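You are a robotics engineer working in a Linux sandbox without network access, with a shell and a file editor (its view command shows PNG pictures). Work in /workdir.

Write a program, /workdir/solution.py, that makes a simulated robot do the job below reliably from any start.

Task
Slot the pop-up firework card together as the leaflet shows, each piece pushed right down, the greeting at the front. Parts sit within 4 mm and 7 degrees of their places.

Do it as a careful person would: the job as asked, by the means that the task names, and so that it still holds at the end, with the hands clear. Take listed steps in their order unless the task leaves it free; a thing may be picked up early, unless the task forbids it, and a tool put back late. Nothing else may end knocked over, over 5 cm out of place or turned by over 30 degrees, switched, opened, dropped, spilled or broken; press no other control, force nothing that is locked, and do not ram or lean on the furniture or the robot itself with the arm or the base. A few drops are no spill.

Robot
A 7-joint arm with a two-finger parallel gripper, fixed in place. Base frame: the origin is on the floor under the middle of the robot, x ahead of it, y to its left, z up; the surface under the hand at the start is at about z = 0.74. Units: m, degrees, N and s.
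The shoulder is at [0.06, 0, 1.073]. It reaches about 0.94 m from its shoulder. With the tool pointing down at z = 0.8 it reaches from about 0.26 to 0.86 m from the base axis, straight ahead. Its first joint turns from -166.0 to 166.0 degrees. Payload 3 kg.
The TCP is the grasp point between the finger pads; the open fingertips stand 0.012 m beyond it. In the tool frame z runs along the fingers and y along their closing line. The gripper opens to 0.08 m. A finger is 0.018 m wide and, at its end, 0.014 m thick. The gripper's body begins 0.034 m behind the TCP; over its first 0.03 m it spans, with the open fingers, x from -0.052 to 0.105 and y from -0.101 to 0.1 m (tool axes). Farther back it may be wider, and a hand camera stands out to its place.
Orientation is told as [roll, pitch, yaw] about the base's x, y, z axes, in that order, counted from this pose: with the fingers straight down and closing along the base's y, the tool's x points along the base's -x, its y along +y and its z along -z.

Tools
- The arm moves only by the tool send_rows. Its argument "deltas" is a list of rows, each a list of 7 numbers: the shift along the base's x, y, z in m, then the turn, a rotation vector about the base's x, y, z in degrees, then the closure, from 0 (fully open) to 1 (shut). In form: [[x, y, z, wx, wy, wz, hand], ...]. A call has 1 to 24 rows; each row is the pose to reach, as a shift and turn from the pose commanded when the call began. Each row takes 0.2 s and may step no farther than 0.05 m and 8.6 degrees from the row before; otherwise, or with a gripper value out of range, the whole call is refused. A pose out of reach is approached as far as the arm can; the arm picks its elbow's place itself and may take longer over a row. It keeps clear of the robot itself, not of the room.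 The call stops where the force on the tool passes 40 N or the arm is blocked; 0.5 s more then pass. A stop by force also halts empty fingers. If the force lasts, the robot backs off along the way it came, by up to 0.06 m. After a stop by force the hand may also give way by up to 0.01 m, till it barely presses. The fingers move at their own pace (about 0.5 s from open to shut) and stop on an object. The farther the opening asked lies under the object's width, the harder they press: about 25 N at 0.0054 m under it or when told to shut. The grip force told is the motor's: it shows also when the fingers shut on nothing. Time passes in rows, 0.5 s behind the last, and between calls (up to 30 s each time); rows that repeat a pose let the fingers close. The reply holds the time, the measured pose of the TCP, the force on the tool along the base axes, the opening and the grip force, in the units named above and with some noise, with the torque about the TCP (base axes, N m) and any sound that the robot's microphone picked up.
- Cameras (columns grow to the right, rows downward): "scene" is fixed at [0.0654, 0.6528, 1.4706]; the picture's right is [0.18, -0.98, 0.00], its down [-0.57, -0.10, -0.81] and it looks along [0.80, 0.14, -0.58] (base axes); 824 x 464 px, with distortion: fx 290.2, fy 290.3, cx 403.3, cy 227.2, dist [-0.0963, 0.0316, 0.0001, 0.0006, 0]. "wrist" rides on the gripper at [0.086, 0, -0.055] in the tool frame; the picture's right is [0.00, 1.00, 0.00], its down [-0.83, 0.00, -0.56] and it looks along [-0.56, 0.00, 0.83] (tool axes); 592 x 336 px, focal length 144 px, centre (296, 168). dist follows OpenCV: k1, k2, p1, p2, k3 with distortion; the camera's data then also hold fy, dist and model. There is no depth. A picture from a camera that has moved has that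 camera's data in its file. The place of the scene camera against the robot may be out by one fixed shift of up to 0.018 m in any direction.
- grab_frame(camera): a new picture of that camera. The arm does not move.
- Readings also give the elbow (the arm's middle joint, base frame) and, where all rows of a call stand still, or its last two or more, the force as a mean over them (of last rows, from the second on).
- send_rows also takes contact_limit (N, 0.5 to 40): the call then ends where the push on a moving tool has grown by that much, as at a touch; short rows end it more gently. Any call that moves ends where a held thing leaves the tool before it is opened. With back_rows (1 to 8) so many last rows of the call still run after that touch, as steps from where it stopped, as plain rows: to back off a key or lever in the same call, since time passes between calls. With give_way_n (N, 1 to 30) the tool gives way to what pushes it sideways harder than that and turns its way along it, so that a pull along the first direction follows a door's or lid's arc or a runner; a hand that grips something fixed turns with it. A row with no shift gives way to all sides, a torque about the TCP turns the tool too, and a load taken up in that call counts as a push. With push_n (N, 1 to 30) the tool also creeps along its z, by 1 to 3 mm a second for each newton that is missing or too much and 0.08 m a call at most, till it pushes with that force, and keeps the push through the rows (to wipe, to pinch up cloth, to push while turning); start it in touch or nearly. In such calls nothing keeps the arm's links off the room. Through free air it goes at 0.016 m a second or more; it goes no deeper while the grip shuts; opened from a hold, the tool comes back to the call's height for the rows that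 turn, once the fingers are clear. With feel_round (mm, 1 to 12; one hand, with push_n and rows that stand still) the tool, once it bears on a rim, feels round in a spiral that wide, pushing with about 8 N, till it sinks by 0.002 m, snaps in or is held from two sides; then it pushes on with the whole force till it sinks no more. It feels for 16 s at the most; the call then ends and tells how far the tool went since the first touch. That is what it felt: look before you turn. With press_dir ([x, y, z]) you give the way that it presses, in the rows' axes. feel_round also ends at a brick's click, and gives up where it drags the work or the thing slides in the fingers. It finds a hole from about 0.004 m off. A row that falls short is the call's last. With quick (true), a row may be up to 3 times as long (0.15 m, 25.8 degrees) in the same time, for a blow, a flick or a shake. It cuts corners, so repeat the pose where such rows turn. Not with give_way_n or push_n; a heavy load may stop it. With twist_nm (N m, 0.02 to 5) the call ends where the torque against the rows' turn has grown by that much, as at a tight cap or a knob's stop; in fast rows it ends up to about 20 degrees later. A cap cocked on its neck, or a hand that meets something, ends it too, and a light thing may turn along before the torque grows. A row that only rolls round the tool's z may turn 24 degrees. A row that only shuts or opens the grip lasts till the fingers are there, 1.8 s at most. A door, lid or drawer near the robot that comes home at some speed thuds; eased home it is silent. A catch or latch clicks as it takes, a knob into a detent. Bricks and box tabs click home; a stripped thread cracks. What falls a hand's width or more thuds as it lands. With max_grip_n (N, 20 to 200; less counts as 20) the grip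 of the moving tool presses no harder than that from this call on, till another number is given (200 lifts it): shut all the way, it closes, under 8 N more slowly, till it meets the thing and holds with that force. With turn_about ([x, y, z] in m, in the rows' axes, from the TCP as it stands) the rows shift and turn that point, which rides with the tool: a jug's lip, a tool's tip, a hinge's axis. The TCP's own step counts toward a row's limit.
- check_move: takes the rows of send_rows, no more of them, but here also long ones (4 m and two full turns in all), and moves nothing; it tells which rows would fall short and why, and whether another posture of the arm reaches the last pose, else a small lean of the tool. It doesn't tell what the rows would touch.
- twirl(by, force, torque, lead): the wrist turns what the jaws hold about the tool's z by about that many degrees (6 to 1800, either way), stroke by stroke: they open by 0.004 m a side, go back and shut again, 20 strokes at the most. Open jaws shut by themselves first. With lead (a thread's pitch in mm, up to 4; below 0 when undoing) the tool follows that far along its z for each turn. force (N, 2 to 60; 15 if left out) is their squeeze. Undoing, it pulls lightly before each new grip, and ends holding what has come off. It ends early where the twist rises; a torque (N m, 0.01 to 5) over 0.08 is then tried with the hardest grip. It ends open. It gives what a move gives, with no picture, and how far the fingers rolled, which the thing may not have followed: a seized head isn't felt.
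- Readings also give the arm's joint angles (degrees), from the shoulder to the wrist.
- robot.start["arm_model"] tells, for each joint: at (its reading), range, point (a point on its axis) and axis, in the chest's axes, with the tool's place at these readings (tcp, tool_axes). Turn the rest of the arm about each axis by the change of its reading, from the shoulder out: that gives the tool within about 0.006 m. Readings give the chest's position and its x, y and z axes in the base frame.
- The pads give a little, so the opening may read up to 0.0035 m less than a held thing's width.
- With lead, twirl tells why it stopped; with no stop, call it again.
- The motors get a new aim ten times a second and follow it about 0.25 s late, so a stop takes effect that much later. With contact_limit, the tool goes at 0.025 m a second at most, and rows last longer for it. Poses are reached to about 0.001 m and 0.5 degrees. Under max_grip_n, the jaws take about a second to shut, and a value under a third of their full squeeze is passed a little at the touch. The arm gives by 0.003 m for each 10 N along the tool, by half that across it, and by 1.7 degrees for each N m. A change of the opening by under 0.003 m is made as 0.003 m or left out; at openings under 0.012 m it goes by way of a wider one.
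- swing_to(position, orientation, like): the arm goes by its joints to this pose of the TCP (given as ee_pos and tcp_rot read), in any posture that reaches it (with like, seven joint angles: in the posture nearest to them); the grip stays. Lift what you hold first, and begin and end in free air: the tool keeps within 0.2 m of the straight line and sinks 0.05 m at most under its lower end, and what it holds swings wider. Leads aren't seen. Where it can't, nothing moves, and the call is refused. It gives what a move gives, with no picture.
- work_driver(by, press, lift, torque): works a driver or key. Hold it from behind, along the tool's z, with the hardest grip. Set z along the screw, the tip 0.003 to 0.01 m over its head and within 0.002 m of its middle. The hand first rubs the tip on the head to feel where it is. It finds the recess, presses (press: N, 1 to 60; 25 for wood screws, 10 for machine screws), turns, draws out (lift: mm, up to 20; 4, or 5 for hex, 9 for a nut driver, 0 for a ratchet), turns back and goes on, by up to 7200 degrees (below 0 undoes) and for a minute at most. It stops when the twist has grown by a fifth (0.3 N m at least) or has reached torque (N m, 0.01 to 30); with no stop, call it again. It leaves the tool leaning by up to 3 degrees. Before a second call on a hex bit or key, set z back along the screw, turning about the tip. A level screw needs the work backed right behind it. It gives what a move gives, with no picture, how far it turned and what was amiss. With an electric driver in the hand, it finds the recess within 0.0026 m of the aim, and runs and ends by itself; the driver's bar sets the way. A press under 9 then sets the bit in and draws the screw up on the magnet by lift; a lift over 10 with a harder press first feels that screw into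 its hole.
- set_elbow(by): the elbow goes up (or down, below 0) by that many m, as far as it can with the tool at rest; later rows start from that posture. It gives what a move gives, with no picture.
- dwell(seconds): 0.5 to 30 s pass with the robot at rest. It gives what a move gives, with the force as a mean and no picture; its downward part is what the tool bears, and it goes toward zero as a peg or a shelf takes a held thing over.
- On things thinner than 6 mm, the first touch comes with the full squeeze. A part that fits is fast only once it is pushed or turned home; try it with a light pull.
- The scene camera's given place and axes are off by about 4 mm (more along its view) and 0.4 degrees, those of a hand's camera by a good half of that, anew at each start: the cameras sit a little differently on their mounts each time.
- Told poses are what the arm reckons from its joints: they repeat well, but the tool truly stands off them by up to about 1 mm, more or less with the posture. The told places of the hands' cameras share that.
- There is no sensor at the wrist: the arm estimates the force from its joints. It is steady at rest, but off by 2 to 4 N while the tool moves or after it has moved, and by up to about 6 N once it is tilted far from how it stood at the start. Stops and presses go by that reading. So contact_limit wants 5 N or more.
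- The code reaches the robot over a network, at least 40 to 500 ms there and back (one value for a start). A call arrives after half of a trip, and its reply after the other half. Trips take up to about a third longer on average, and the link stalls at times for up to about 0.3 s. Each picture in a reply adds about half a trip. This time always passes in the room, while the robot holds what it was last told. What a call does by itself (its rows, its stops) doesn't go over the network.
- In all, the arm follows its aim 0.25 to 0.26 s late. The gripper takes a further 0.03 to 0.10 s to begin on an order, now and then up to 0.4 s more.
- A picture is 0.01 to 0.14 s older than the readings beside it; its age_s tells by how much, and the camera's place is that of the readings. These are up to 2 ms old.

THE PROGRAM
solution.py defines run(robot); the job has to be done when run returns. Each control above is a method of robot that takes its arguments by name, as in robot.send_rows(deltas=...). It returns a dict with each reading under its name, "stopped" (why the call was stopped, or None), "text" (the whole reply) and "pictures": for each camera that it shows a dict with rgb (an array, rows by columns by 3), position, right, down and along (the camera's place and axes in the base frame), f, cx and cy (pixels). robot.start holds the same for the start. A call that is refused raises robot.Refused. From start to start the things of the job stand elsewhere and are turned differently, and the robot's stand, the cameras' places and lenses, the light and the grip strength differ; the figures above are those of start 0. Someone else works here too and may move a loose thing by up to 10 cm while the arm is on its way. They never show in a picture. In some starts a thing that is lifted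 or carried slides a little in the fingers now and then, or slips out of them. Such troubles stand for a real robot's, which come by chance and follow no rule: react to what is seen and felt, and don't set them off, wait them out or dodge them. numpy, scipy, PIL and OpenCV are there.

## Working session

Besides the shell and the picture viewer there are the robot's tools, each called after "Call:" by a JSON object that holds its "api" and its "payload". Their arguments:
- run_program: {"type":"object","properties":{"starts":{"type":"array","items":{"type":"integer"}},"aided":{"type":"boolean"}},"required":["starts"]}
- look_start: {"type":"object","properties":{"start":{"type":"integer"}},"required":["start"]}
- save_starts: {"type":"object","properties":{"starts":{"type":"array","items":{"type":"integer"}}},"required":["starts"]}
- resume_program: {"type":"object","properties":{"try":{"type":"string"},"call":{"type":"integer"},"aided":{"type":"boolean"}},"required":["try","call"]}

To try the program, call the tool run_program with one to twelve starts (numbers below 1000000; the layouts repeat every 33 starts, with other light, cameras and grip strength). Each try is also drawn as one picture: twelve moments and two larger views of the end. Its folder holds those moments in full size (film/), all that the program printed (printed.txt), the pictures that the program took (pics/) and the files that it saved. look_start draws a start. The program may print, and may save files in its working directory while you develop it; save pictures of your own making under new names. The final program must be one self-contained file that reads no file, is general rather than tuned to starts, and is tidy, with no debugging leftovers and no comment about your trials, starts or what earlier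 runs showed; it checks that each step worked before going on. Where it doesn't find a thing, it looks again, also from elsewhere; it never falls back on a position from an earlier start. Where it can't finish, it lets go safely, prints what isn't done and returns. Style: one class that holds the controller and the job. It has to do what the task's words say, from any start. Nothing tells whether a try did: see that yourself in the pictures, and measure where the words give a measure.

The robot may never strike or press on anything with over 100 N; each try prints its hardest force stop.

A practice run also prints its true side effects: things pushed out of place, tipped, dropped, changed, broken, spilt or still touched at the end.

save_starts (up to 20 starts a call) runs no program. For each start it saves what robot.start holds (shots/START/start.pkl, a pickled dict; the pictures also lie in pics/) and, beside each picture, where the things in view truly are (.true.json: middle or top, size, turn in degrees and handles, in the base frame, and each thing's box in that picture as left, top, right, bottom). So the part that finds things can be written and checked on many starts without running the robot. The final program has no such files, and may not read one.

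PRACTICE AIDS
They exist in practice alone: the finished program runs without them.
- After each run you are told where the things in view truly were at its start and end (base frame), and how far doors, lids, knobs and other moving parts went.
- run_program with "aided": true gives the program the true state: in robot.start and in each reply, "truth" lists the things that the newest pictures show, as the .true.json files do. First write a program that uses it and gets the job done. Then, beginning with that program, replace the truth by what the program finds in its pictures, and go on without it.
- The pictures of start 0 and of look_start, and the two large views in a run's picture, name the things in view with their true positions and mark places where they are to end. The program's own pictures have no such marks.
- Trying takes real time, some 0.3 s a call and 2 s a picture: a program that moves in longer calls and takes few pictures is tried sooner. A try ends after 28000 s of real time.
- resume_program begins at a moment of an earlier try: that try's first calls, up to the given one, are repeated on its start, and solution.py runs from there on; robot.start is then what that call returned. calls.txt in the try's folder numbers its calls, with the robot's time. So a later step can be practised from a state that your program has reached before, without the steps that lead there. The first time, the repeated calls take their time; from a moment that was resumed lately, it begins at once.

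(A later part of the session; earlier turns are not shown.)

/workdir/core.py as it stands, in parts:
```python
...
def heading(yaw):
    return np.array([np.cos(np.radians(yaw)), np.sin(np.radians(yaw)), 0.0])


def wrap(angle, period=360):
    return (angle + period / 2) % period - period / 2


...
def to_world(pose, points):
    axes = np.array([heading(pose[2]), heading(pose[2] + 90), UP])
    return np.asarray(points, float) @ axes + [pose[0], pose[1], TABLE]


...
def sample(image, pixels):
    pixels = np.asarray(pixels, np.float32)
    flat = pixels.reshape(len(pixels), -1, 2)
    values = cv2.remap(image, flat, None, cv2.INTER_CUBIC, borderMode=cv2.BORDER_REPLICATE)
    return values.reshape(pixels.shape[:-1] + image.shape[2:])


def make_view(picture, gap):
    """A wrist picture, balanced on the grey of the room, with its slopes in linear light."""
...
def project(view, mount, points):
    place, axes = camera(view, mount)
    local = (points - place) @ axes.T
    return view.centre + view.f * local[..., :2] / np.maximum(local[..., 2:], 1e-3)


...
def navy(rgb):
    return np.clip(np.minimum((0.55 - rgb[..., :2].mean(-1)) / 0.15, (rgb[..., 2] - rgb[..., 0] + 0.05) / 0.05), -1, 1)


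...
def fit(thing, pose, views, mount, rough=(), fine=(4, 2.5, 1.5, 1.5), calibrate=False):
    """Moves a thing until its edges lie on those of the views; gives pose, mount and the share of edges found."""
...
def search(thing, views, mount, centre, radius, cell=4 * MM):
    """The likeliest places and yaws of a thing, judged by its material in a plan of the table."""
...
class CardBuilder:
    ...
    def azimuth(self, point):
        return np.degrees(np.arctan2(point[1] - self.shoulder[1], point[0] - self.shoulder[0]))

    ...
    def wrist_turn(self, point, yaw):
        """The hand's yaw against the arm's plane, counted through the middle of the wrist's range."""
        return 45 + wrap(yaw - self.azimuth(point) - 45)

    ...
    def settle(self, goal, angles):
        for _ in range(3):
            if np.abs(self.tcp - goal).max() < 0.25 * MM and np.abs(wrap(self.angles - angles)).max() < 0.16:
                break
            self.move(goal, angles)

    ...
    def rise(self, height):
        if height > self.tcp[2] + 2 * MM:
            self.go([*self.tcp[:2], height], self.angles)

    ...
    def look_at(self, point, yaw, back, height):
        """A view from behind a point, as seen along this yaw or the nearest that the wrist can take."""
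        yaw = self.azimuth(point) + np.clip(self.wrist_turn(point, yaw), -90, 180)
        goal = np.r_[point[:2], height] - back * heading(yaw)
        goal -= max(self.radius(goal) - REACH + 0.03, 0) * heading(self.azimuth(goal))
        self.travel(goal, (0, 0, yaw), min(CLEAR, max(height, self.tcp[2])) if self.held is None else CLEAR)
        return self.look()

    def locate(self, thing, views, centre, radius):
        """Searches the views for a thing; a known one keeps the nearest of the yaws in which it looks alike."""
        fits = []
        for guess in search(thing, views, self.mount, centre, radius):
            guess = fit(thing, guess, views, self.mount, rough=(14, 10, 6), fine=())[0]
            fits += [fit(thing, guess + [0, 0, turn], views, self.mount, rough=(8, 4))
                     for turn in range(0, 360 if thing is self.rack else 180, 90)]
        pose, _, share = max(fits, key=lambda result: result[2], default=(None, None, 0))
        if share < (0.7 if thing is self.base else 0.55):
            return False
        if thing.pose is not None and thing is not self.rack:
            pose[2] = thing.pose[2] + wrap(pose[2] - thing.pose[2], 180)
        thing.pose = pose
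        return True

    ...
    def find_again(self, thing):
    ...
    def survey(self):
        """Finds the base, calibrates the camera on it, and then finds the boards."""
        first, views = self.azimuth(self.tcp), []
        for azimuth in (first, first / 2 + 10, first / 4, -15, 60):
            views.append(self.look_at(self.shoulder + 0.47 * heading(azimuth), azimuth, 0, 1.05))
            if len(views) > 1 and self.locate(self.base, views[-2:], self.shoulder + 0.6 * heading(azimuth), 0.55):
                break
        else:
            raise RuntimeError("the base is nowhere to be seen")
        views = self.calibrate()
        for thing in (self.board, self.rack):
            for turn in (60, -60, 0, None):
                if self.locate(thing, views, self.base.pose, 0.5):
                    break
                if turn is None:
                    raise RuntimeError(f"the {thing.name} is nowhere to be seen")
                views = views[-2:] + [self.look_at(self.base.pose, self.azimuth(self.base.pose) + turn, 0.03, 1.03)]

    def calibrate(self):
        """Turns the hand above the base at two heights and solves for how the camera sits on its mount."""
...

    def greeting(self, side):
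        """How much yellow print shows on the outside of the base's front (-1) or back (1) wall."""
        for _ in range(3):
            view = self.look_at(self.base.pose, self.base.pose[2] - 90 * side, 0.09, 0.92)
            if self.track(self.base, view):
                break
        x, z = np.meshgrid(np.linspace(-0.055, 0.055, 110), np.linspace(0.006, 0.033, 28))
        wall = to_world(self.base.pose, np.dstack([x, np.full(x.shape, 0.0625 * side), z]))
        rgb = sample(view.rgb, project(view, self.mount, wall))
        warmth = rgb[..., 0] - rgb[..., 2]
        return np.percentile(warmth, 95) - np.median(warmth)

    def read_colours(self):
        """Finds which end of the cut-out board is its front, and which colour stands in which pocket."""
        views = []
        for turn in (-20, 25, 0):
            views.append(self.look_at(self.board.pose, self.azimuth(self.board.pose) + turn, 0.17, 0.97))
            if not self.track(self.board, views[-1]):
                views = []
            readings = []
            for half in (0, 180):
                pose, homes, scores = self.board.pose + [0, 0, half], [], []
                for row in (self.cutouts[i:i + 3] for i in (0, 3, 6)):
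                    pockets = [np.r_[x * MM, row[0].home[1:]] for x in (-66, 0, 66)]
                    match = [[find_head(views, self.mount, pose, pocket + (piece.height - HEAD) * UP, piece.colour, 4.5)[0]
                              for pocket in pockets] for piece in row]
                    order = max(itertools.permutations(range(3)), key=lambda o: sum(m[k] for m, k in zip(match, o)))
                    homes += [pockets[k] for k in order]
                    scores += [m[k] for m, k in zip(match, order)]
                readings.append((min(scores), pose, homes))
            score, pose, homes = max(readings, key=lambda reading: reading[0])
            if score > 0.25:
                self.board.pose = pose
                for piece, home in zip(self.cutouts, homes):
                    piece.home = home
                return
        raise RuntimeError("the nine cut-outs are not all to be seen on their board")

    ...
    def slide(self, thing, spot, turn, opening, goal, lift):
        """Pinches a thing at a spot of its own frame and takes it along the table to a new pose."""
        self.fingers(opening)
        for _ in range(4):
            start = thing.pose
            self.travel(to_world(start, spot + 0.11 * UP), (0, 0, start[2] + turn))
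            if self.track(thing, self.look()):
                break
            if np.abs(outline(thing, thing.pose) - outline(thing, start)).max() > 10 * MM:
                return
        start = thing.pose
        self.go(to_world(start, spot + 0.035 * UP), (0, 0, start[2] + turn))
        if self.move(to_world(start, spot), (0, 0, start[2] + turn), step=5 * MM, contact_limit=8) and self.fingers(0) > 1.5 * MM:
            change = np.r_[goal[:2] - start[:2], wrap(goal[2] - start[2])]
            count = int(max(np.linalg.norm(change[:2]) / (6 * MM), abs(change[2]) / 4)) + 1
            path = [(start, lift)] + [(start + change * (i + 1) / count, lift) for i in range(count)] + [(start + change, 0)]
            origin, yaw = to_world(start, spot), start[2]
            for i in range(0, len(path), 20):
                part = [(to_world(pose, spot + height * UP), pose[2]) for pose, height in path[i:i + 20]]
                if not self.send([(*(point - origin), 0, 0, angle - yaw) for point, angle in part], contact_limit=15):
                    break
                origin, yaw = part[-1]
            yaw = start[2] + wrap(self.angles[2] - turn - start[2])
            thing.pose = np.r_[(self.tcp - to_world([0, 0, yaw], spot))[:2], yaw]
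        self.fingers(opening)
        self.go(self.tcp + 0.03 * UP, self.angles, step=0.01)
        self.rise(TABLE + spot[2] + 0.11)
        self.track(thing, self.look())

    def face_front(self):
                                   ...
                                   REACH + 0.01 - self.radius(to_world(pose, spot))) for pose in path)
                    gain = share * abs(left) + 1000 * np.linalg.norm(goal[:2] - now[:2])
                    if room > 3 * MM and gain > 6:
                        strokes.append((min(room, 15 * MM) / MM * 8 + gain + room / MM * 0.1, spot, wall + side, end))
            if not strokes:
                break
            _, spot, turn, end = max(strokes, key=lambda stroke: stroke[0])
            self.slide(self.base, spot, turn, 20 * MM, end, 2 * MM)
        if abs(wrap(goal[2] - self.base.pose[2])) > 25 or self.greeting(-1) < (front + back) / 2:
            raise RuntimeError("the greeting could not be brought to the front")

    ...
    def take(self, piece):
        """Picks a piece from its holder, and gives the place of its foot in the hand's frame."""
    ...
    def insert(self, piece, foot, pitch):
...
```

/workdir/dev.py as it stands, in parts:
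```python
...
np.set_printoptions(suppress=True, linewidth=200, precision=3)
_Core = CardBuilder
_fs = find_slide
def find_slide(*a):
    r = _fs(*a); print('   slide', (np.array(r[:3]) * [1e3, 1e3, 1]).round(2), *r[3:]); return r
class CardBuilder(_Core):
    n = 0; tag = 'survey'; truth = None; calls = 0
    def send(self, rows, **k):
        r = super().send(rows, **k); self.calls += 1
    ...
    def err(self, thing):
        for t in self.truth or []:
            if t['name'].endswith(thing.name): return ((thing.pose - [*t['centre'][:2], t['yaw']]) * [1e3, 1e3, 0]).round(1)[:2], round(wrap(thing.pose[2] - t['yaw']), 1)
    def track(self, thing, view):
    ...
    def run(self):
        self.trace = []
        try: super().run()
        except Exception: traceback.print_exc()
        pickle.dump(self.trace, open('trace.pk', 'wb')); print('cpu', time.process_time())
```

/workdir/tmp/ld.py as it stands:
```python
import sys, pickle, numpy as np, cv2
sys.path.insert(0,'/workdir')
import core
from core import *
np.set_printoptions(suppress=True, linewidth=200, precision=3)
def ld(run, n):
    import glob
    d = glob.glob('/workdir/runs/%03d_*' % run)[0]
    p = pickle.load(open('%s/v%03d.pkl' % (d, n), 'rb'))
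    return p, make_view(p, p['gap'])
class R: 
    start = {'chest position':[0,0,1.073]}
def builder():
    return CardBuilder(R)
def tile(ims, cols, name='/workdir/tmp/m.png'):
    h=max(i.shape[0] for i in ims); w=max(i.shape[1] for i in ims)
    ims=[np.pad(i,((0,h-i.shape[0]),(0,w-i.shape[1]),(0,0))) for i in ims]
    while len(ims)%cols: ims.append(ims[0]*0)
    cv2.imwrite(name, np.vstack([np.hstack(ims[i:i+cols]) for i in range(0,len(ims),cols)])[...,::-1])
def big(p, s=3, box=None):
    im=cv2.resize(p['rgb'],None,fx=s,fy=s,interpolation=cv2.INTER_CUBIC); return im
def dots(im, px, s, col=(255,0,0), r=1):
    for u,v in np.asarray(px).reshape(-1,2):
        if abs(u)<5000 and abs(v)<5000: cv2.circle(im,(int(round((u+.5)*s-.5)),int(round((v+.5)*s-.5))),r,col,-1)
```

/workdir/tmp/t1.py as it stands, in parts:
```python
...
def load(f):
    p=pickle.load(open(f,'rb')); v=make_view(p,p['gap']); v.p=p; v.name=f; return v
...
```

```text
  track v012 cut-out board True 0.75 [ 0.66 -0.35 -0.01] (array([0.2, 0.3]), np.float64(179.9))
[0, 66, -66, 66, -66, 0, -66, 66, 0] (array([0.2, 0.3]), np.float64(-0.1))
  track v013 base True 0.97 [-0.09  0.15 -0.02] (array([-0.2,  0.6]), np.float64(0.5))
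 greeting -1 0.089
  track v014 base True 0.96 [ 0.59 -0.03 -0.02] (array([0.4, 0.6]), np.float64(0.5))
 greeting 1 0.044
(array([0.4, 0.6]), np.float64(0.5))
cpu 4.835034025

start 8: the program ran to its end; ended at 53 s after 31 calls; force stops 0; side effects: none; picture: runs/012_start8/film.png
truly, at the start (base frame, m): pop-up card base middle [0.424, 0.418, 0.765], turned 17.0 degrees; slotted card strut middle [0.51, 0.235, 0.763], turned 59.0 degrees; slotted card strut middle [0.561, 0.203, 0.763], turned 59.0 degrees; slotted card strut middle [0.612, 0.172, 0.763], turned 59.0 degrees; short firework cut-out middle [0.156, 0.538, 0.781], turned -40.0 degrees; short firework cut-out middle [0.207, 0.495, 0.781], turned -40.0 degrees; short firework cut-out middle [0.106, 0.58, 0.781], turned -40.0 degrees; medium firework cut-out middle [0.255, 0.552, 0.794], turned -40.0 degrees; medium firework cut-out middle [0.155, 0.638, 0.794], turned -40.0 degrees; medium firework cut-out middle [0.205, 0.595, 0.794], turned -40.0 degrees; tall firework cut-out middle [0.204, 0.696, 0.807], turned -40.0 degrees; tall firework cut-out middle [0.305, 0.611, 0.807], turned -40.0 degrees; tall firework cut-out middle [0.255, 0.653, 0.807], turned -40.0 degrees; night sky backdrop middle [0.625, 0.308, 0.818], turned -31.0 degrees; cut-out board middle [0.205, 0.595, 0.751], turned -40.0 degrees
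truly, at the end (base frame, m): pop-up card base middle [0.424, 0.418, 0.765], turned 17.0 degrees; slotted card strut middle [0.51, 0.235, 0.763], turned 59.0 degrees; slotted card strut middle [0.561, 0.203, 0.763], turned 59.0 degrees; slotted card strut middle [0.612, 0.172, 0.763], turned 59.0 degrees; short firework cut-out middle [0.156, 0.538, 0.781], turned -40.0 degrees; short firework cut-out middle [0.207, 0.495, 0.781], turned -40.0 degrees; short firework cut-out middle [0.106, 0.58, 0.781], turned -40.0 degrees; medium firework cut-out middle [0.255, 0.552, 0.794], turned -40.0 degrees; medium firework cut-out middle [0.155, 0.638, 0.794], turned -40.0 degrees; medium firework cut-out middle [0.205, 0.595, 0.794], turned -40.0 degrees; tall firework cut-out middle [0.204, 0.696, 0.807], turned -40.0 degrees; tall firework cut-out middle [0.305, 0.611, 0.807], turned -40.0 degrees; tall firework cut-out middle [0.255, 0.653, 0.807], turned -40.0 degrees; night sky backdrop middle [0.625, 0.308, 0.818], turned -31.0 degrees; strut board middle [0.582, 0.238, 0.751], turned -31.0 degrees; pop-up card leaflet middle [0.571, 0.689, 0.873], turned -34.0 degrees
 locate base True [  0.426   0.416 197.8  ] (array([ 2.2, -1.5]), np.float64(-179.2))
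  track v002 base False 0.98 [-2.5  -0.02 -0.46] (array([-0.3, -1.5]), np.float64(-179.7))
  track v003 base True 0.96 [-0.04 -0.05 -0.04] (array([-0.3, -1.6]), np.float64(-179.7))
 mount [ 1.134  0.195  2.945 -0.016 -0.032 -0.048]
 locate cut-out board True [  0.204   0.596 139.701] None
 locate strut board True [  0.581   0.238 328.888] (array([-0.6, -0.1]), np.float64(-0.1))
  track v012 cut-out board True 0.76 [ 0.29 -0.27  0.14] (array([-0.3,  0.5]), np.float64(179.8))
[0, 66, -66, 66, -66, 0, -66, 66, 0] (array([-0.3,  0.5]), np.float64(-0.2))
  track v013 base True 0.97 [-0.09 -0.    0.03] (array([0.1, 0.2]), np.float64(-179.7))
 greeting -1 0.048
  track v014 base True 0.99 [ 0.38  0.02 -0.03] (array([0.4, 0.3]), np.float64(-179.8))
 greeting 1 0.079
(array([0.4, 0.3]), np.float64(-179.8))
cpu 4.990026977

start 9: the program ran to its end; ended at 53 s after 36 calls; force stops 0; side effects: none; picture: runs/012_start9/film.png
truly, at the start (base frame, m): pop-up card base middle [0.582, 0.296, 0.765], turned 100.0 degrees; slotted card strut middle [0.734, 0.209, 0.763], turned 31.0 degrees; slotted card strut middle [0.765, 0.158, 0.763], turned 31.0 degrees; slotted card strut middle [0.795, 0.106, 0.763], turned 31.0 degrees; short firework cut-out middle [0.362, 0.465, 0.781], turned -38.0 degrees; short firework cut-out middle [0.414, 0.424, 0.781], turned -38.0 degrees; short firework cut-out middle [0.311, 0.506, 0.781], turned -38.0 degrees; medium firework cut-out middle [0.461, 0.483, 0.794], turned -38.0 degrees; medium firework cut-out middle [0.357, 0.565, 0.794], turned -38.0 degrees; medium firework cut-out middle [0.409, 0.524, 0.794], turned -38.0 degrees; tall firework cut-out middle [0.404, 0.625, 0.807], turned -38.0 degrees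; tall firework cut-out middle [0.508, 0.544, 0.807], turned -38.0 degrees; tall firework cut-out middle [0.456, 0.584, 0.807], turned -38.0 degrees; night sky backdrop middle [0.87, 0.22, 0.818], turned -59.0 degrees
truly, at the end (base frame, m): pop-up card base middle [0.582, 0.296, 0.765], turned 100.0 degrees; slotted card strut middle [0.734, 0.209, 0.763], turned 31.0 degrees; slotted card strut middle [0.765, 0.158, 0.763], turned 31.0 degrees; slotted card strut middle [0.795, 0.106, 0.763], turned 31.0 degrees; short firework cut-out middle [0.362, 0.465, 0.781], turned -38.0 degrees; short firework cut-out middle [0.414, 0.424, 0.781], turned -38.0 degrees; short firework cut-out middle [0.311, 0.506, 0.781], turned -38.0 degrees; medium firework cut-out middle [0.461, 0.483, 0.794], turned -38.0 degrees; medium firework cut-out middle [0.357, 0.565, 0.794], turned -38.0 degrees; medium firework cut-out middle [0.409, 0.524, 0.794], turned -38.0 degrees; tall firework cut-out middle [0.404, 0.625, 0.807], turned -38.0 degrees; tall firework cut-out middle [0.508, 0.544, 0.807], turned -38.0 degrees; tall firework cut-out middle [0.456, 0.584, 0.807], turned -38.0 degrees; night sky backdrop middle [0.87, 0.22, 0.818], turned -59.0 degrees; cut-out board middle [0.409, 0.524, 0.751], turned -38.0 degrees; strut board middle [0.799, 0.178, 0.751], turned -59.0 degrees
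 locate base True [  0.58    0.299 100.034] (array([-2.2,  2.6]), np.float64(0.0))
 locate base False [  0.58    0.299 100.034] False
 locate base True [  0.579   0.298 100.909] (array([-2.8,  1.9]), np.float64(0.9))
  track v004 base False 0.54 [-0.54 -0.74  0.88] (array([-2.8,  1.9]), np.float64(0.9))
  track v005 base True 1.00 [ 0.3  -0.4  -0.32] (array([-2.5,  1.5]), np.float64(0.6))
 mount [-1.524 -1.061  4.671 -0.241 -0.159 -0.088]
 locate cut-out board True [  0.409   0.524 141.813] (array([-0.1,  0.1]), np.float64(179.8))
 locate strut board True [  0.799   0.178 300.742] (array([ 0.3, -0.1]), np.float64(-0.3))
  track v014 cut-out board True 0.73 [ 0.37  0.02 -0.12] (array([0.3, 0.1]), np.float64(179.7))
[0, 66, -66, 66, -66, 0, -66, 66, 0] (array([0.3, 0.1]), np.float64(-0.3))
  track v015 base True 0.98 [-0.02 -0.1  -0.03] (array([ 0.1, -0.3]), np.float64(0.2))
 greeting -1 0.044
  track v016 base True 0.97 [0.41 0.13 0.14] (array([ 0.5, -0.1]), np.float64(0.4))
 greeting 1 0.034
(array([ 0.5, -0.1]), np.float64(0.4))
cpu 5.385714859

start 10: the program ran to its end; ended at 37 s after 21 calls; force stops 0; side effects: none; picture: runs/012_start10/film.png
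truly, at the start (base frame, m): pop-up card base middle [0.489, 0.42, 0.765], turned -127.0 degrees; slotted card strut middle [0.706, 0.272, 0.763], turned 43.0 degrees; slotted card strut middle [0.747, 0.229, 0.763], turned 43.0 degrees; slotted card strut middle [0.788, 0.185, 0.763], turned 43.0 degrees; short firework cut-out middle [0.334, 0.57, 0.781], turned -44.0 degrees; short firework cut-out middle [0.381, 0.524, 0.781], turned -44.0 degrees; short firework cut-out middle [0.286, 0.615, 0.781], turned -44.0 degrees; medium firework cut-out middle [0.433, 0.578, 0.794], turned -44.0 degrees; medium firework cut-out middle [0.338, 0.669, 0.794], turned -44.0 degrees; medium firework cut-out middle [0.386, 0.624, 0.794], turned -44.0 degrees; tall firework cut-out middle [0.391, 0.725, 0.807], turned -44.0 degrees; tall firework cut-out middle [0.486, 0.633, 0.807], turned -44.0 degrees; tall firework cut-out middle [0.439, 0.679, 0.807], turned -44.0 degrees; night sky backdrop middle [0.837, 0.312, 0.818], turned -47.0 degrees
truly, at the end (base frame, m): pop-up card base middle [0.489, 0.42, 0.765], turned -127.0 degrees; slotted card strut middle [0.706, 0.272, 0.763], turned 43.0 degrees; slotted card strut middle [0.747, 0.229, 0.763], turned 43.0 degrees; slotted card strut middle [0.788, 0.185, 0.763], turned 43.0 degrees; short firework cut-out middle [0.334, 0.57, 0.781], turned -44.0 degrees; short firework cut-out middle [0.381, 0.524, 0.781], turned -44.0 degrees; short firework cut-out middle [0.286, 0.615, 0.781], turned -44.0 degrees; medium firework cut-out middle [0.433, 0.578, 0.794], turned -44.0 degrees; medium firework cut-out middle [0.338, 0.669, 0.794], turned -44.0 degrees; medium firework cut-out middle [0.386, 0.624, 0.794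], turned -44.0 degrees; tall firework cut-out middle [0.391, 0.725, 0.807], turned -44.0 degrees; tall firework cut-out middle [0.486, 0.633, 0.807], turned -44.0 degrees; tall firework cut-out middle [0.439, 0.679, 0.807], turned -44.0 degrees; night sky backdrop middle [0.837, 0.312, 0.818], turned -47.0 degrees; pop-up card leaflet middle [0.746, 0.721, 0.873], turned -38.0 degrees; cut-out board middle [0.386, 0.624, 0.751], turned -44.0 degrees
 locate base False None False
 locate base False None False
 locate base False None False
 locate base True [  0.858   0.666 145.425] (array([368.7, 246.4]), np.float64(-87.6))
 locate base False [  0.858   0.666 145.425] False
 locate base False [  0.858   0.666 145.425] False
 locate base False [  0.858   0.666 145.425] False
 locate base False [  0.858   0.666 145.425] False
Not finished: the base is no longer to be seen.
cpu 2.591046274

start 11: the program ran to its end; ended at 59 s after 35 calls; force stops 0; side effects: none; picture: runs/012_start11/film.png
truly, at the start (base frame, m): pop-up card base middle [0.609, 0.26, 0.765], turned -128.0 degrees; slotted card strut middle [0.703, 0.114, 0.763], turned 33.0 degrees; slotted card strut middle [0.735, 0.063, 0.763], turned 33.0 degrees; slotted card strut middle [0.768, 0.013, 0.763], turned 33.0 degrees; short firework cut-out middle [0.368, 0.396, 0.781], turned -42.0 degrees; short firework cut-out middle [0.417, 0.351, 0.781], turned -42.0 degrees; short firework cut-out middle [0.319, 0.44, 0.781], turned -42.0 degrees; medium firework cut-out middle [0.467, 0.407, 0.794], turned -42.0 degrees; medium firework cut-out middle [0.369, 0.496, 0.794], turned -42.0 degrees; medium firework cut-out middle [0.418, 0.451, 0.794], turned -42.0 degrees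; tall firework cut-out middle [0.421, 0.553, 0.807], turned -42.0 degrees; tall firework cut-out middle [0.519, 0.464, 0.807], turned -42.0 degrees; tall firework cut-out middle [0.47, 0.508, 0.807], turned -42.0 degrees; night sky backdrop middle [0.838, 0.129, 0.818], turned -57.0 degrees; cut-out board middle [0.418, 0.451, 0.751], turned -42.0 degrees; yellow baby t-shirt middle [0.214, 0.725, 0.748], its own corners (two of the hem, then the upper outer ends) [[0.108, 0.695, 0.742], [0.112, 0.69, 0.755], [0.118, 0.796, 0.745], [0.122, 0.808, 0.749]], the middle of its top edge [0.215, 0.615, 0.761], 32% lying open
truly, at the end (base frame, m): pop-up card base middle [0.609, 0.26, 0.765], turned -128.0 degrees; slotted card strut middle [0.703, 0.114, 0.763], turned 33.0 degrees; slotted card strut middle [0.735, 0.063, 0.763], turned 33.0 degrees; slotted card strut middle [0.768, 0.013, 0.763], turned 33.0 degrees; short firework cut-out middle [0.368, 0.396, 0.781], turned -42.0 degrees; short firework cut-out middle [0.417, 0.351, 0.781], turned -42.0 degrees; short firework cut-out middle [0.319, 0.44, 0.781], turned -42.0 degrees; medium firework cut-out middle [0.467, 0.407, 0.794], turned -42.0 degrees; medium firework cut-out middle [0.369, 0.496, 0.794], turned -42.0 degrees; medium firework cut-out middle [0.418, 0.451, 0.794], turned -42.0 degrees; tall firework cut-out middle [0.421, 0.553, 0.807], turned -42.0 degrees; tall firework cut-out middle [0.519, 0.464, 0.807], turned -42.0 degrees; tall firework cut-out middle [0.47, 0.508, 0.807], turned -42.0 degrees; night sky backdrop middle [0.838, 0.129, 0.818], turned -57.0 degrees; cut-out board middle [0.418, 0.451, 0.751], turned -42.0 degrees; pop-up card leaflet middle [0.831, 0.462, 0.873],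 turned -52.0 degrees
 locate base True [ 0.614  0.263 52.632] (array([4.5, 3.1]), np.float64(-179.4))
  track v002 base False 0.95 [ 1.23 -3.15  0.04] (array([ 5.8, -0. ]), np.float64(-179.3))
  track v003 base True 0.94 [ 0.   -0.11  0.02] (array([ 5.8, -0.1]), np.float64(-179.3))
 mount [ 0.634 -1.537 -3.445  0.061  0.232  0.181]
 locate cut-out board True [  0.419   0.451 138.001] None
 locate strut board True [  0.771   0.085 302.673] (array([1.6, 0.1]), np.float64(-0.3))
  track v012 cut-out board True 0.69 [-0.53  0.87 -0.27] (array([0.3, 1.1]), np.float64(179.7))
[0, 66, -66, 66, -66, 0, -66, 66, 0] (array([0.3, 1.1]), np.float64(-0.3))
  track v013 base True 0.99 [-0.25 -0.28 -0.08] (array([ 1.5, -0.3]), np.float64(-179.5))
 greeting -1 0.044
  track v014 base True 0.95 [0.44 0.58 0.09] (array([2. , 0.2]), np.float64(-179.4))
 greeting 1 0.084
(array([2. , 0.2]), np.float64(-179.4))
cpu 4.781186543

start 12: the program ran to its end; ended at 50 s after 33 calls; force stops 0; side effects: none; picture: runs/012_start12/film.png
truly, at the start (base frame, m): pop-up card base middle [0.545, 0.328, 0.765], turned -175.0 degrees; slotted card strut middle [0.682, 0.182, 0.763], turned 56.0 degrees; slotted card strut middle [0.732, 0.149, 0.763], turned 56.0 degrees; slotted card strut middle [0.782, 0.115, 0.763], turned 56.0 degrees; short firework cut-out middle [0.332, 0.495, 0.781], turned -45.0 degrees; short firework cut-out middle [0.379, 0.448, 0.781], turned -45.0 degrees; short firework cut-out middle [0.286, 0.542, 0.781], turned -45.0 degrees; medium firework cut-out middle [0.432, 0.501, 0.794], turned -45.0 degrees; medium firework cut-out middle [0.339, 0.595, 0.794], turned -45.0 degrees; medium firework cut-out middle [0.385, 0.548, 0.794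], turned -45.0 degrees; tall firework cut-out middle [0.393, 0.649, 0.807], turned -45.0 degrees; tall firework cut-out middle [0.486, 0.556, 0.807], turned -45.0 degrees; tall firework cut-out middle [0.44, 0.602, 0.807], turned -45.0 degrees; night sky backdrop middle [0.8, 0.25, 0.818], turned -34.0 degrees; cut-out board middle [0.385, 0.548, 0.751], turned -45.0 degrees
truly, at the end (base frame, m): pop-up card base middle [0.545, 0.328, 0.765], turned -175.0 degrees; slotted card strut middle [0.682, 0.182, 0.763], turned 56.0 degrees; slotted card strut middle [0.732, 0.149, 0.763], turned 56.0 degrees; slotted card strut middle [0.782, 0.115, 0.763], turned 56.0 degrees; short firework cut-out middle [0.332, 0.495, 0.781], turned -45.0 degrees; short firework cut-out middle [0.379, 0.448, 0.781], turned -45.0 degrees; short firework cut-out middle [0.286, 0.542, 0.781], turned -45.0 degrees; medium firework cut-out middle [0.432, 0.501, 0.794], turned -45.0 degrees; medium firework cut-out middle [0.339, 0.595, 0.794], turned -45.0 degrees; medium firework cut-out middle [0.385, 0.548, 0.794], turned -45.0 degrees; tall firework cut-out middle [0.393, 0.649, 0.807], turned -45.0 degrees; tall firework cut-out middle [0.486, 0.556, 0.807], turned -45.0 degrees; tall firework cut-out middle [0.44, 0.602, 0.807], turned -45.0 degrees; night sky backdrop middle [0.8, 0.25, 0.818], turned -34.0 degrees; strut board middle [0.754, 0.182, 0.751], turned -34.0 degrees; cut-out board middle [0.385, 0.548, 0.751], turned -45.0 degrees
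 locate base True [  0.544   0.328 185.586] (array([-0.9, -0.4]), np.float64(0.6))
  track v002 base True 0.99 [-0.1   1.25 -0.26] (array([-1. ,  0.9]), np.float64(0.3))
  track v003 base True 0.99 [ 0.01 -0.01 -0.  ] (array([-1. ,  0.8]), np.float64(0.3))
 mount [-0.26   0.024  0.497 -0.092 -0.132 -0.083]
 locate cut-out board True [  0.386   0.548 134.979] (array([0.6, 0.1]), np.float64(180.0))
 locate strut board True [  0.754   0.181 326.133] (array([ 0., -1.]), np.float64(0.1))
  track v012 cut-out board True 0.67 [ 0.18 -0.33 -0.23] (array([ 0.8, -0.2]), np.float64(179.7))
[0, 66, -66, 66, -66, 0, -66, 66, 0] (array([ 0.8, -0.2]), np.float64(-0.3))
  track v013 base True 0.98 [-0.19  0.19  0.03] (array([0.2, 0.5]), np.float64(0.4))
 greeting -1 0.084
  track v014 base True 0.99 [ 0.6  -0.12 -0.12] (array([0.8, 0.3]), np.float64(0.3))
 greeting 1 0.042
(array([0.8, 0.3]), np.float64(0.3))
cpu 4.958044235
```

```bash
cd /workdir && cat >> tmp/ld.py <<'E'
def lds(run, s, n):
    p = pickle.load(open('/workdir/runs/%03d_start%d/v%03d.pkl' % (run, s, n), 'rb'))
    return p, make_view(p, p['gap'])
def nviews(run, s):
    import glob
    return len(glob.glob('/workdir/runs/%03d_start%d/v*.pkl' % (run, s)))
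E
python3 - <<'E'
import sys; sys.path.insert(0,'/workdir/tmp')
from ld import *
ims=[]
for n in range(4):
    p,v=lds(12,10,n); ims+= [p['rgb'], np.uint8((navy(v.rgb)[...,None]+1)*127*np.ones(3))]
for s in (9,2,0,4):
    n=nviews(12,s)
    for k in (n-2,n-1):
        p,v=lds(12,s,k); ims.append(cv2.resize(p['rgb'][90:258,148:444],None,fx=2,fy=2,interpolation=cv2.INTER_CUBIC))
tile(ims,2)
E
```

```text
(no output)
```

View /workdir/tmp/m.png

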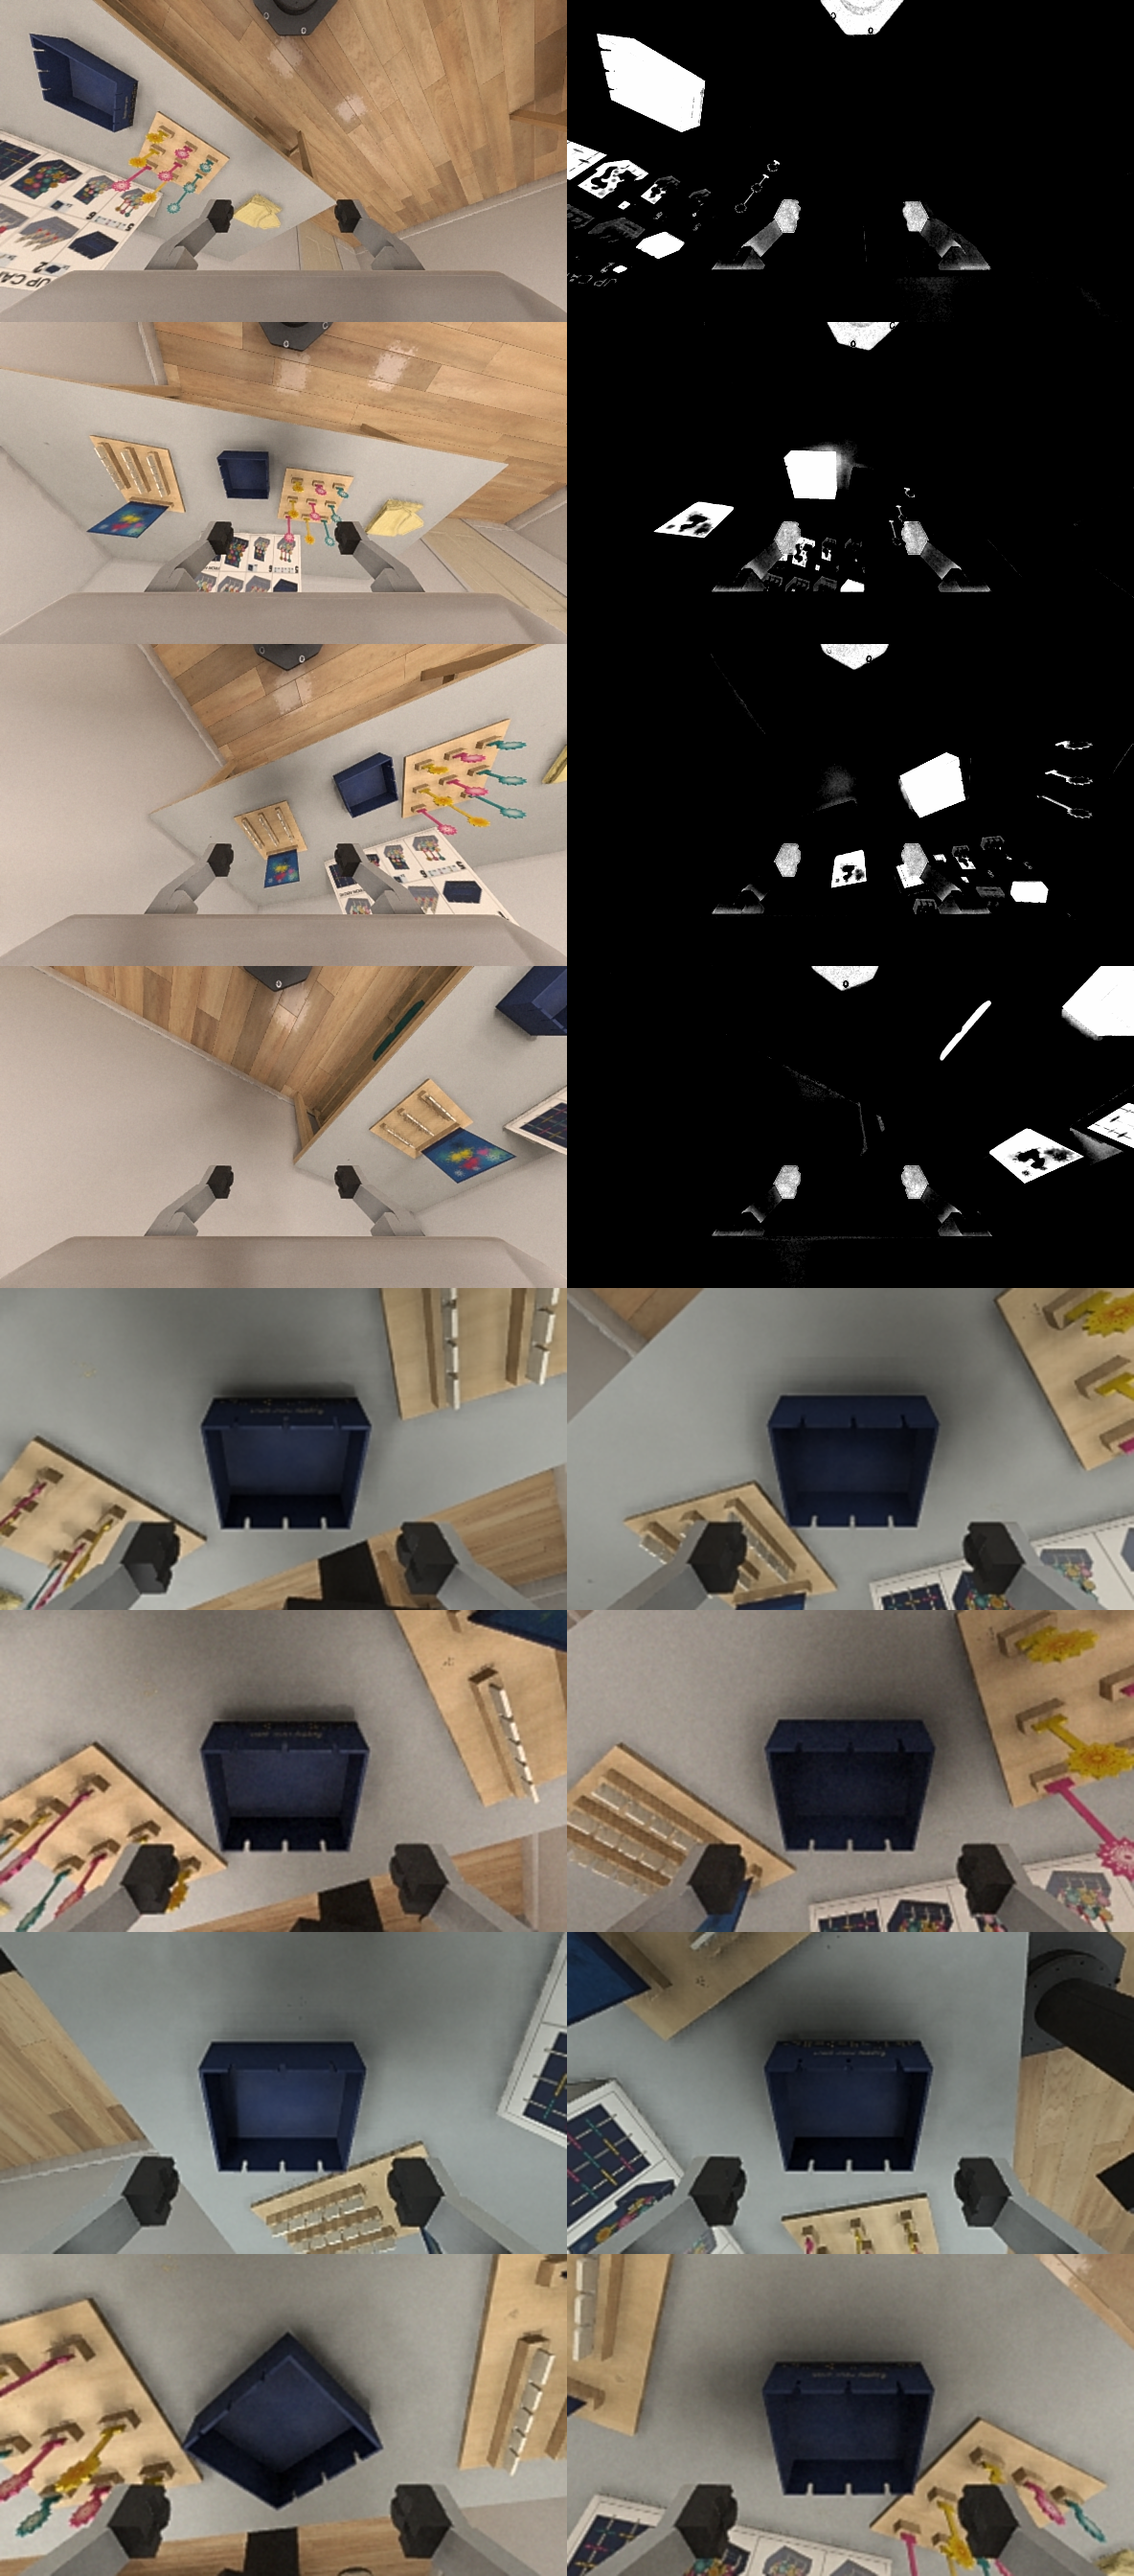

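```bash
cd /workdir && python3 - <<'E'
import sys; sys.path.insert(0,'/workdir/tmp')
from ld import *
ims=[]
for s in (0,1,2,3,4,5,7,8,9,11,12):
    n=nviews(12,s)
    out=[]
    for k,side in ((n-2,-1),(n-1,1)):
        p,v=lds(12,s,k); pose=p['poses'][0]
        x, z = np.meshgrid(np.linspace(-0.07, 0.07, 420), np.linspace(0.053, -0.003, 168))
        wall = to_world(pose, np.dstack([x, np.full(x.shape, 0.0625 * side), z]))
        rgb=sample(v.rgb,project(v,p['mount'],wall))
        ims.append(np.uint8(np.clip(rgb*700,0,255)))
tile(ims,4)
E
```

```text
(no output)
```

View /workdir/tmp/m.png

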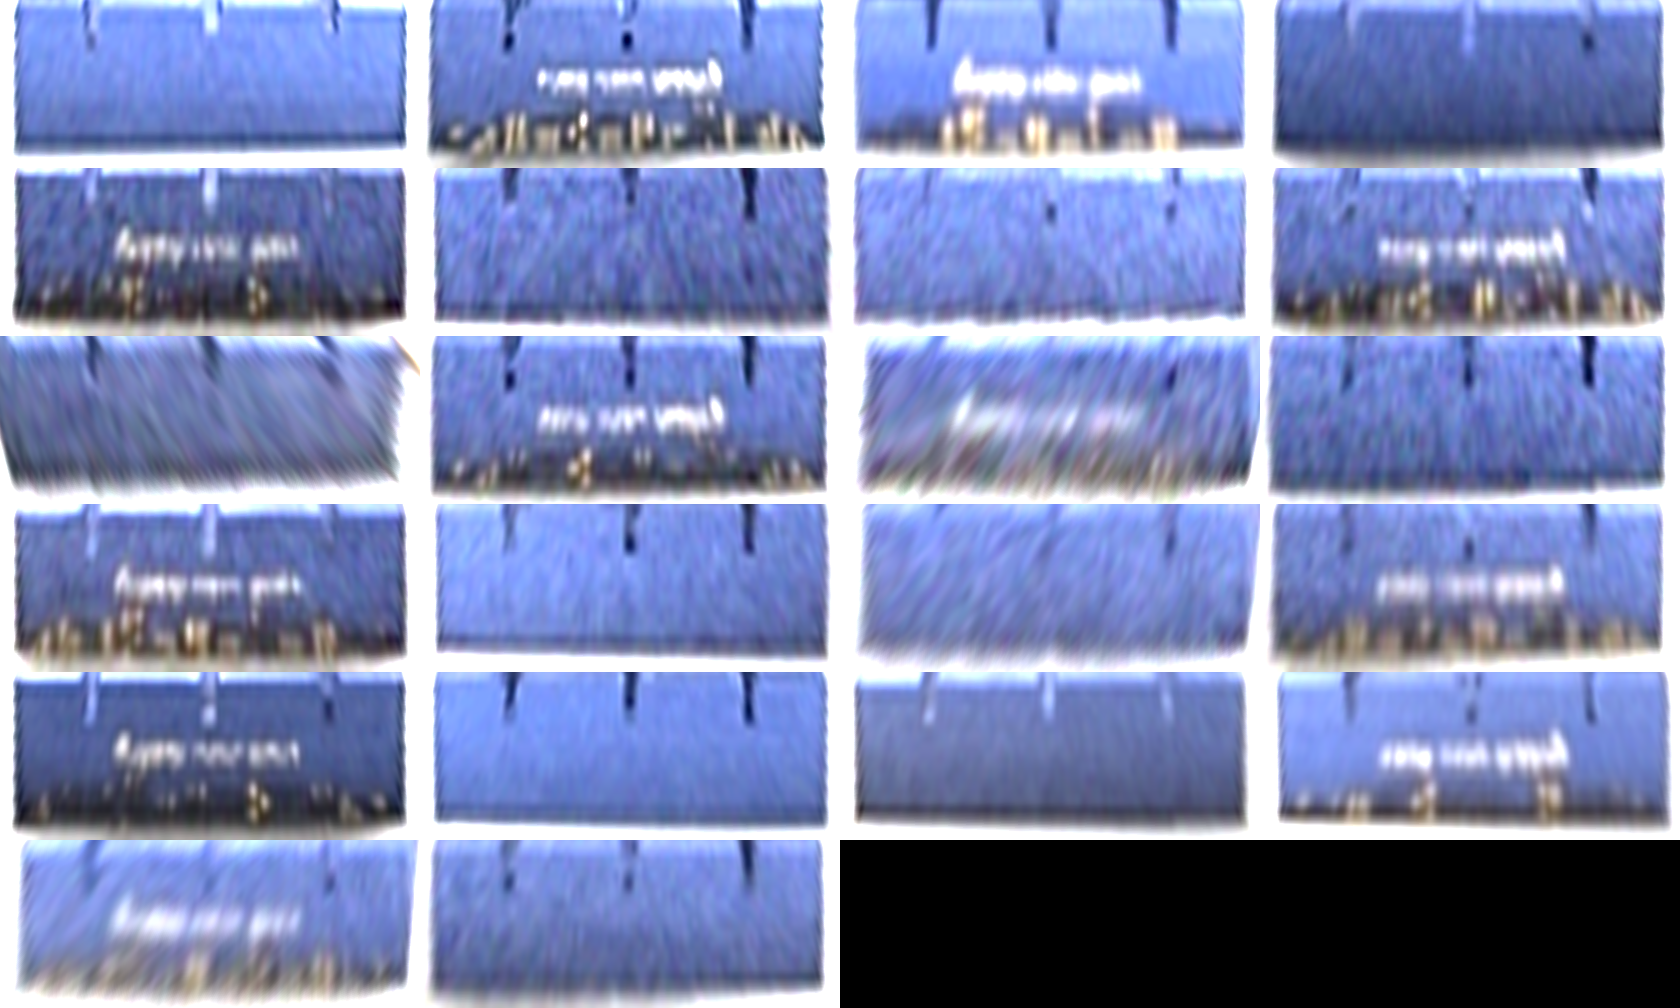

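```bash
cd /workdir && python3 - <<'E'
s=open('core.py').read()
old=s[s.index("        x, z = np.meshgrid(np.linspace(-0.055"):s.index("    def read_colours")]
new='''        x, z = np.meshgrid(np.linspace(-0.055, 0.055, 110), np.linspace(0.022, 0.03, 9))
        wall = to_world(self.base.pose, np.dstack([x, np.full(x.shape, 0.0625 * side), z]))
        red = sample(view.rgb, project(view, self.mount, wall))[..., 0] + 0.02
        return red[np.abs(x) < 0.028].mean() / red[np.abs(x) > 0.036].mean()

'''
s=s.replace(old,new)
s=s.replace('''"""How much yellow print shows on the outside of the base's front (-1) or back (1) wall."""''','''"""How much brighter than its ends the middle of the base's front (-1) or back (1) wall is, through its print."""''')
s=s.replace('''        """A view from behind a point, as seen along this yaw or the nearest that the wrist can take."""
        yaw = self.azimuth(point) + np.clip(self.wrist_turn(point, yaw), -90, 180)
        goal = np.r_[point[:2], height] - back * heading(yaw)
''','''        """A view from behind a point along this yaw, with the hand turned as near to it as the wrist allows."""
        eye = np.r_[point[:2], height] - (back + 0.086) * heading(yaw)
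        yaw = self.azimuth(eye) + np.clip(self.wrist_turn(eye, yaw), -90, 180)
        goal = eye + 0.086 * heading(yaw)
''')
s=s.replace('''fits += [fit(thing, guess + [0, 0, turn], views, self.mount, rough=(8, 4))
''','''fits += [fit(thing, guess + [0, 0, turn], views, self.mount, rough=(8, 4), calibrate=not self.mount.any())
''')
s=s.replace('''            if len(views) > 1 and self.locate(self.base, views[-2:], self.shoulder + 0.6 * heading(azimuth), 0.55):
''','''            if len(views) > 1 and self.locate(self.base, views[-3:], self.shoulder + 0.35 * heading(azimuth), 0.55):
''')
old=s[s.index("        for _ in range(3):\n            azimuth = self.azimuth(self.base.pose)"):s.index("    def greeting")]
new='''        for _ in range(4):
            pose, mount, views = self.base.pose, self.mount, []
            for height, turns in ((0.98, (-90, 0, 90, 180)), (0.88, (180, 90, 0, -90))):
                views += [self.look_at(pose, self.azimuth(pose) + turn, 0, height) for turn in turns]
                pose, mount, share = fit(self.base, pose, views, mount, fine=(6, 4, 2.5, 1.5, 1.5), calibrate=True)
                if share < 0.85:
                    break
            else:
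                self.base.pose, self.mount = pose, mount
                return views[:4]
            self.rise(0.98)
            self.find_again(self.base)
        raise RuntimeError("the views of the base do not agree")

'''
s=s.replace(old,new)
open('core.py','w').write(s)
E
python3 - <<'E'
import sys; sys.path.insert(0,'/workdir/tmp')
from ld import *
for s in (0,1,2,3,4,5,7,8,9,11,12):
    n=nviews(12,s)
    out=[]
    for k,side in ((n-2,-1),(n-1,1)):
        p,v=lds(12,s,k); pose=p['poses'][0]
        x, z = np.meshgrid(np.linspace(-0.055, 0.055, 110), np.linspace(0.022, 0.03, 9))
        wall = to_world(pose, np.dstack([x, np.full(x.shape, 0.0625 * side), z]))
        red = sample(v.rgb, project(v, p['mount'], wall))[..., 0] + 0.02
        out.append(red[np.abs(x) < 0.028].mean() / red[np.abs(x) > 0.036].mean())
    b=builder(); vs=[lds(12,s,k)[1] for k in (0,1)]
    fits=[]
    az=b.azimuth(lds(12,s,1)[0]['ee'])
    print(s,np.array(out), b.locate(b.base,vs,b.shoulder+0.35*heading(az),0.55), b.base.pose, fit(b.base,b.base.pose,vs,b.mount,calibrate=True)[2])
s=10;b=builder(); vs=[lds(12,s,k)[1] for k in (0,1)];az=b.azimuth(lds(12,s,1)[0]['ee'])
print(b.locate(b.base,vs,b.shoulder+0.35*heading(az),0.55), b.base.pose)
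for g in search(b.base,vs,b.mount,b.shoulder+0.35*heading(az),0.55):
    print(g, fit(b.base,g,vs,b.mount,rough=(14,10,6),fine=())[0])
E
```

```text
0 [0.974 1.744] True [  0.631   0.229 208.994] 1.0
1 [1.842 0.981] True [  0.514   0.349 242.972] 0.99
2 [1.654 0.982] True [  0.553   0.377 108.184] 0.995
3 [0.977 1.636] True [  0.534   0.448 218.373] 0.99
4 [1.002 1.649] True [  0.603   0.364 167.367] 1.0
5 [1.459 0.956] True [  0.703   0.356 170.254] 0.9885057471264368
7 [1.682 1.02 ] True [ 0.665  0.317 82.461] 0.985
8 [1.    1.593] True [  0.426   0.418 197.216] 0.9825
9 [1.654 0.981] True [  0.58    0.297 100.312] 0.995
11 [0.999 1.607] True [ 0.613  0.263 52.458] 0.985
12 [1.491 0.988] True [  0.548   0.33  185.463] 1.0
True [  0.49    0.423 233.168]
[  0.511   0.436 145.   ] [  0.489   0.421 142.89 ]
```

```bash
cd /workdir && python3 - <<'E'
s=open('core.py').read()
old=s[s.index("        first, views = self.azimuth(self.tcp), []"):s.index("        for thing in (self.board, self.rack):\n            for turn in (60")]
new='''        first, views = self.azimuth(self.tcp), []
        for azimuth in (first, first / 2 + 10, 20, 45, -10, 70, 30):
            views = views[-1:] + [self.look_at(self.shoulder + 0.47 * heading(azimuth), azimuth, 0, 1.05)]
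            if len(views) > 1 and self.locate(self.base, views, self.shoulder + 0.35 * heading(azimuth), 0.55):
                views = self.calibrate()
                if views:
                    break
        else:
            raise RuntimeError("the base is nowhere to be seen")
'''
s=s.replace(old,new)
old=s[s.index("        for _ in range(4):\n            pose, mount, views = self.base.pose"):s.index("    def greeting")]
new='''        pose, mount, views = self.base.pose, self.mount, []
        for height, turns in ((0.98, (-90, 0, 90, 180)), (0.88, (180, 90, 0, -90))):
            views += [self.look_at(self.base.pose, self.azimuth(pose) + turn, 0, height) for turn in turns]
            pose, mount, share = fit(self.base, pose, views, mount, fine=(6, 4, 2.5, 1.5, 1.5), calibrate=True)
            if share < 0.85:
                return []
        self.base.pose, self.mount = pose, mount
        return views[:4]

'''
s=s.replace(old,new)
s=s.replace("self.greeting(-1) < (front + back) / 2","self.greeting(-1) < 1.2")
open('core.py','w').write(s)
d=open('dev.py').read()
d=d.replace("_Core = CardBuilder\n","""_Core = CardBuilder
import builtins
def print(*a):
    line = ' '.join(str(x) for x in a); open('log.txt', 'a').write(line + '\\n')
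    if line.startswith(('Not', 'FINAL', 'HEADS', 'Trace', '!')): builtins.print(line)
""").replace("traceback.print_exc()","print(traceback.format_exc())")
d=d.replace("round(wrap(thing.pose[2] - t['yaw']), 1)","float(round(wrap(thing.pose[2] - t['yaw']), 1))")
open('dev.py','w').write(d)
E
cat core.py dev.py > solution.py
```

```text
(no output)
```

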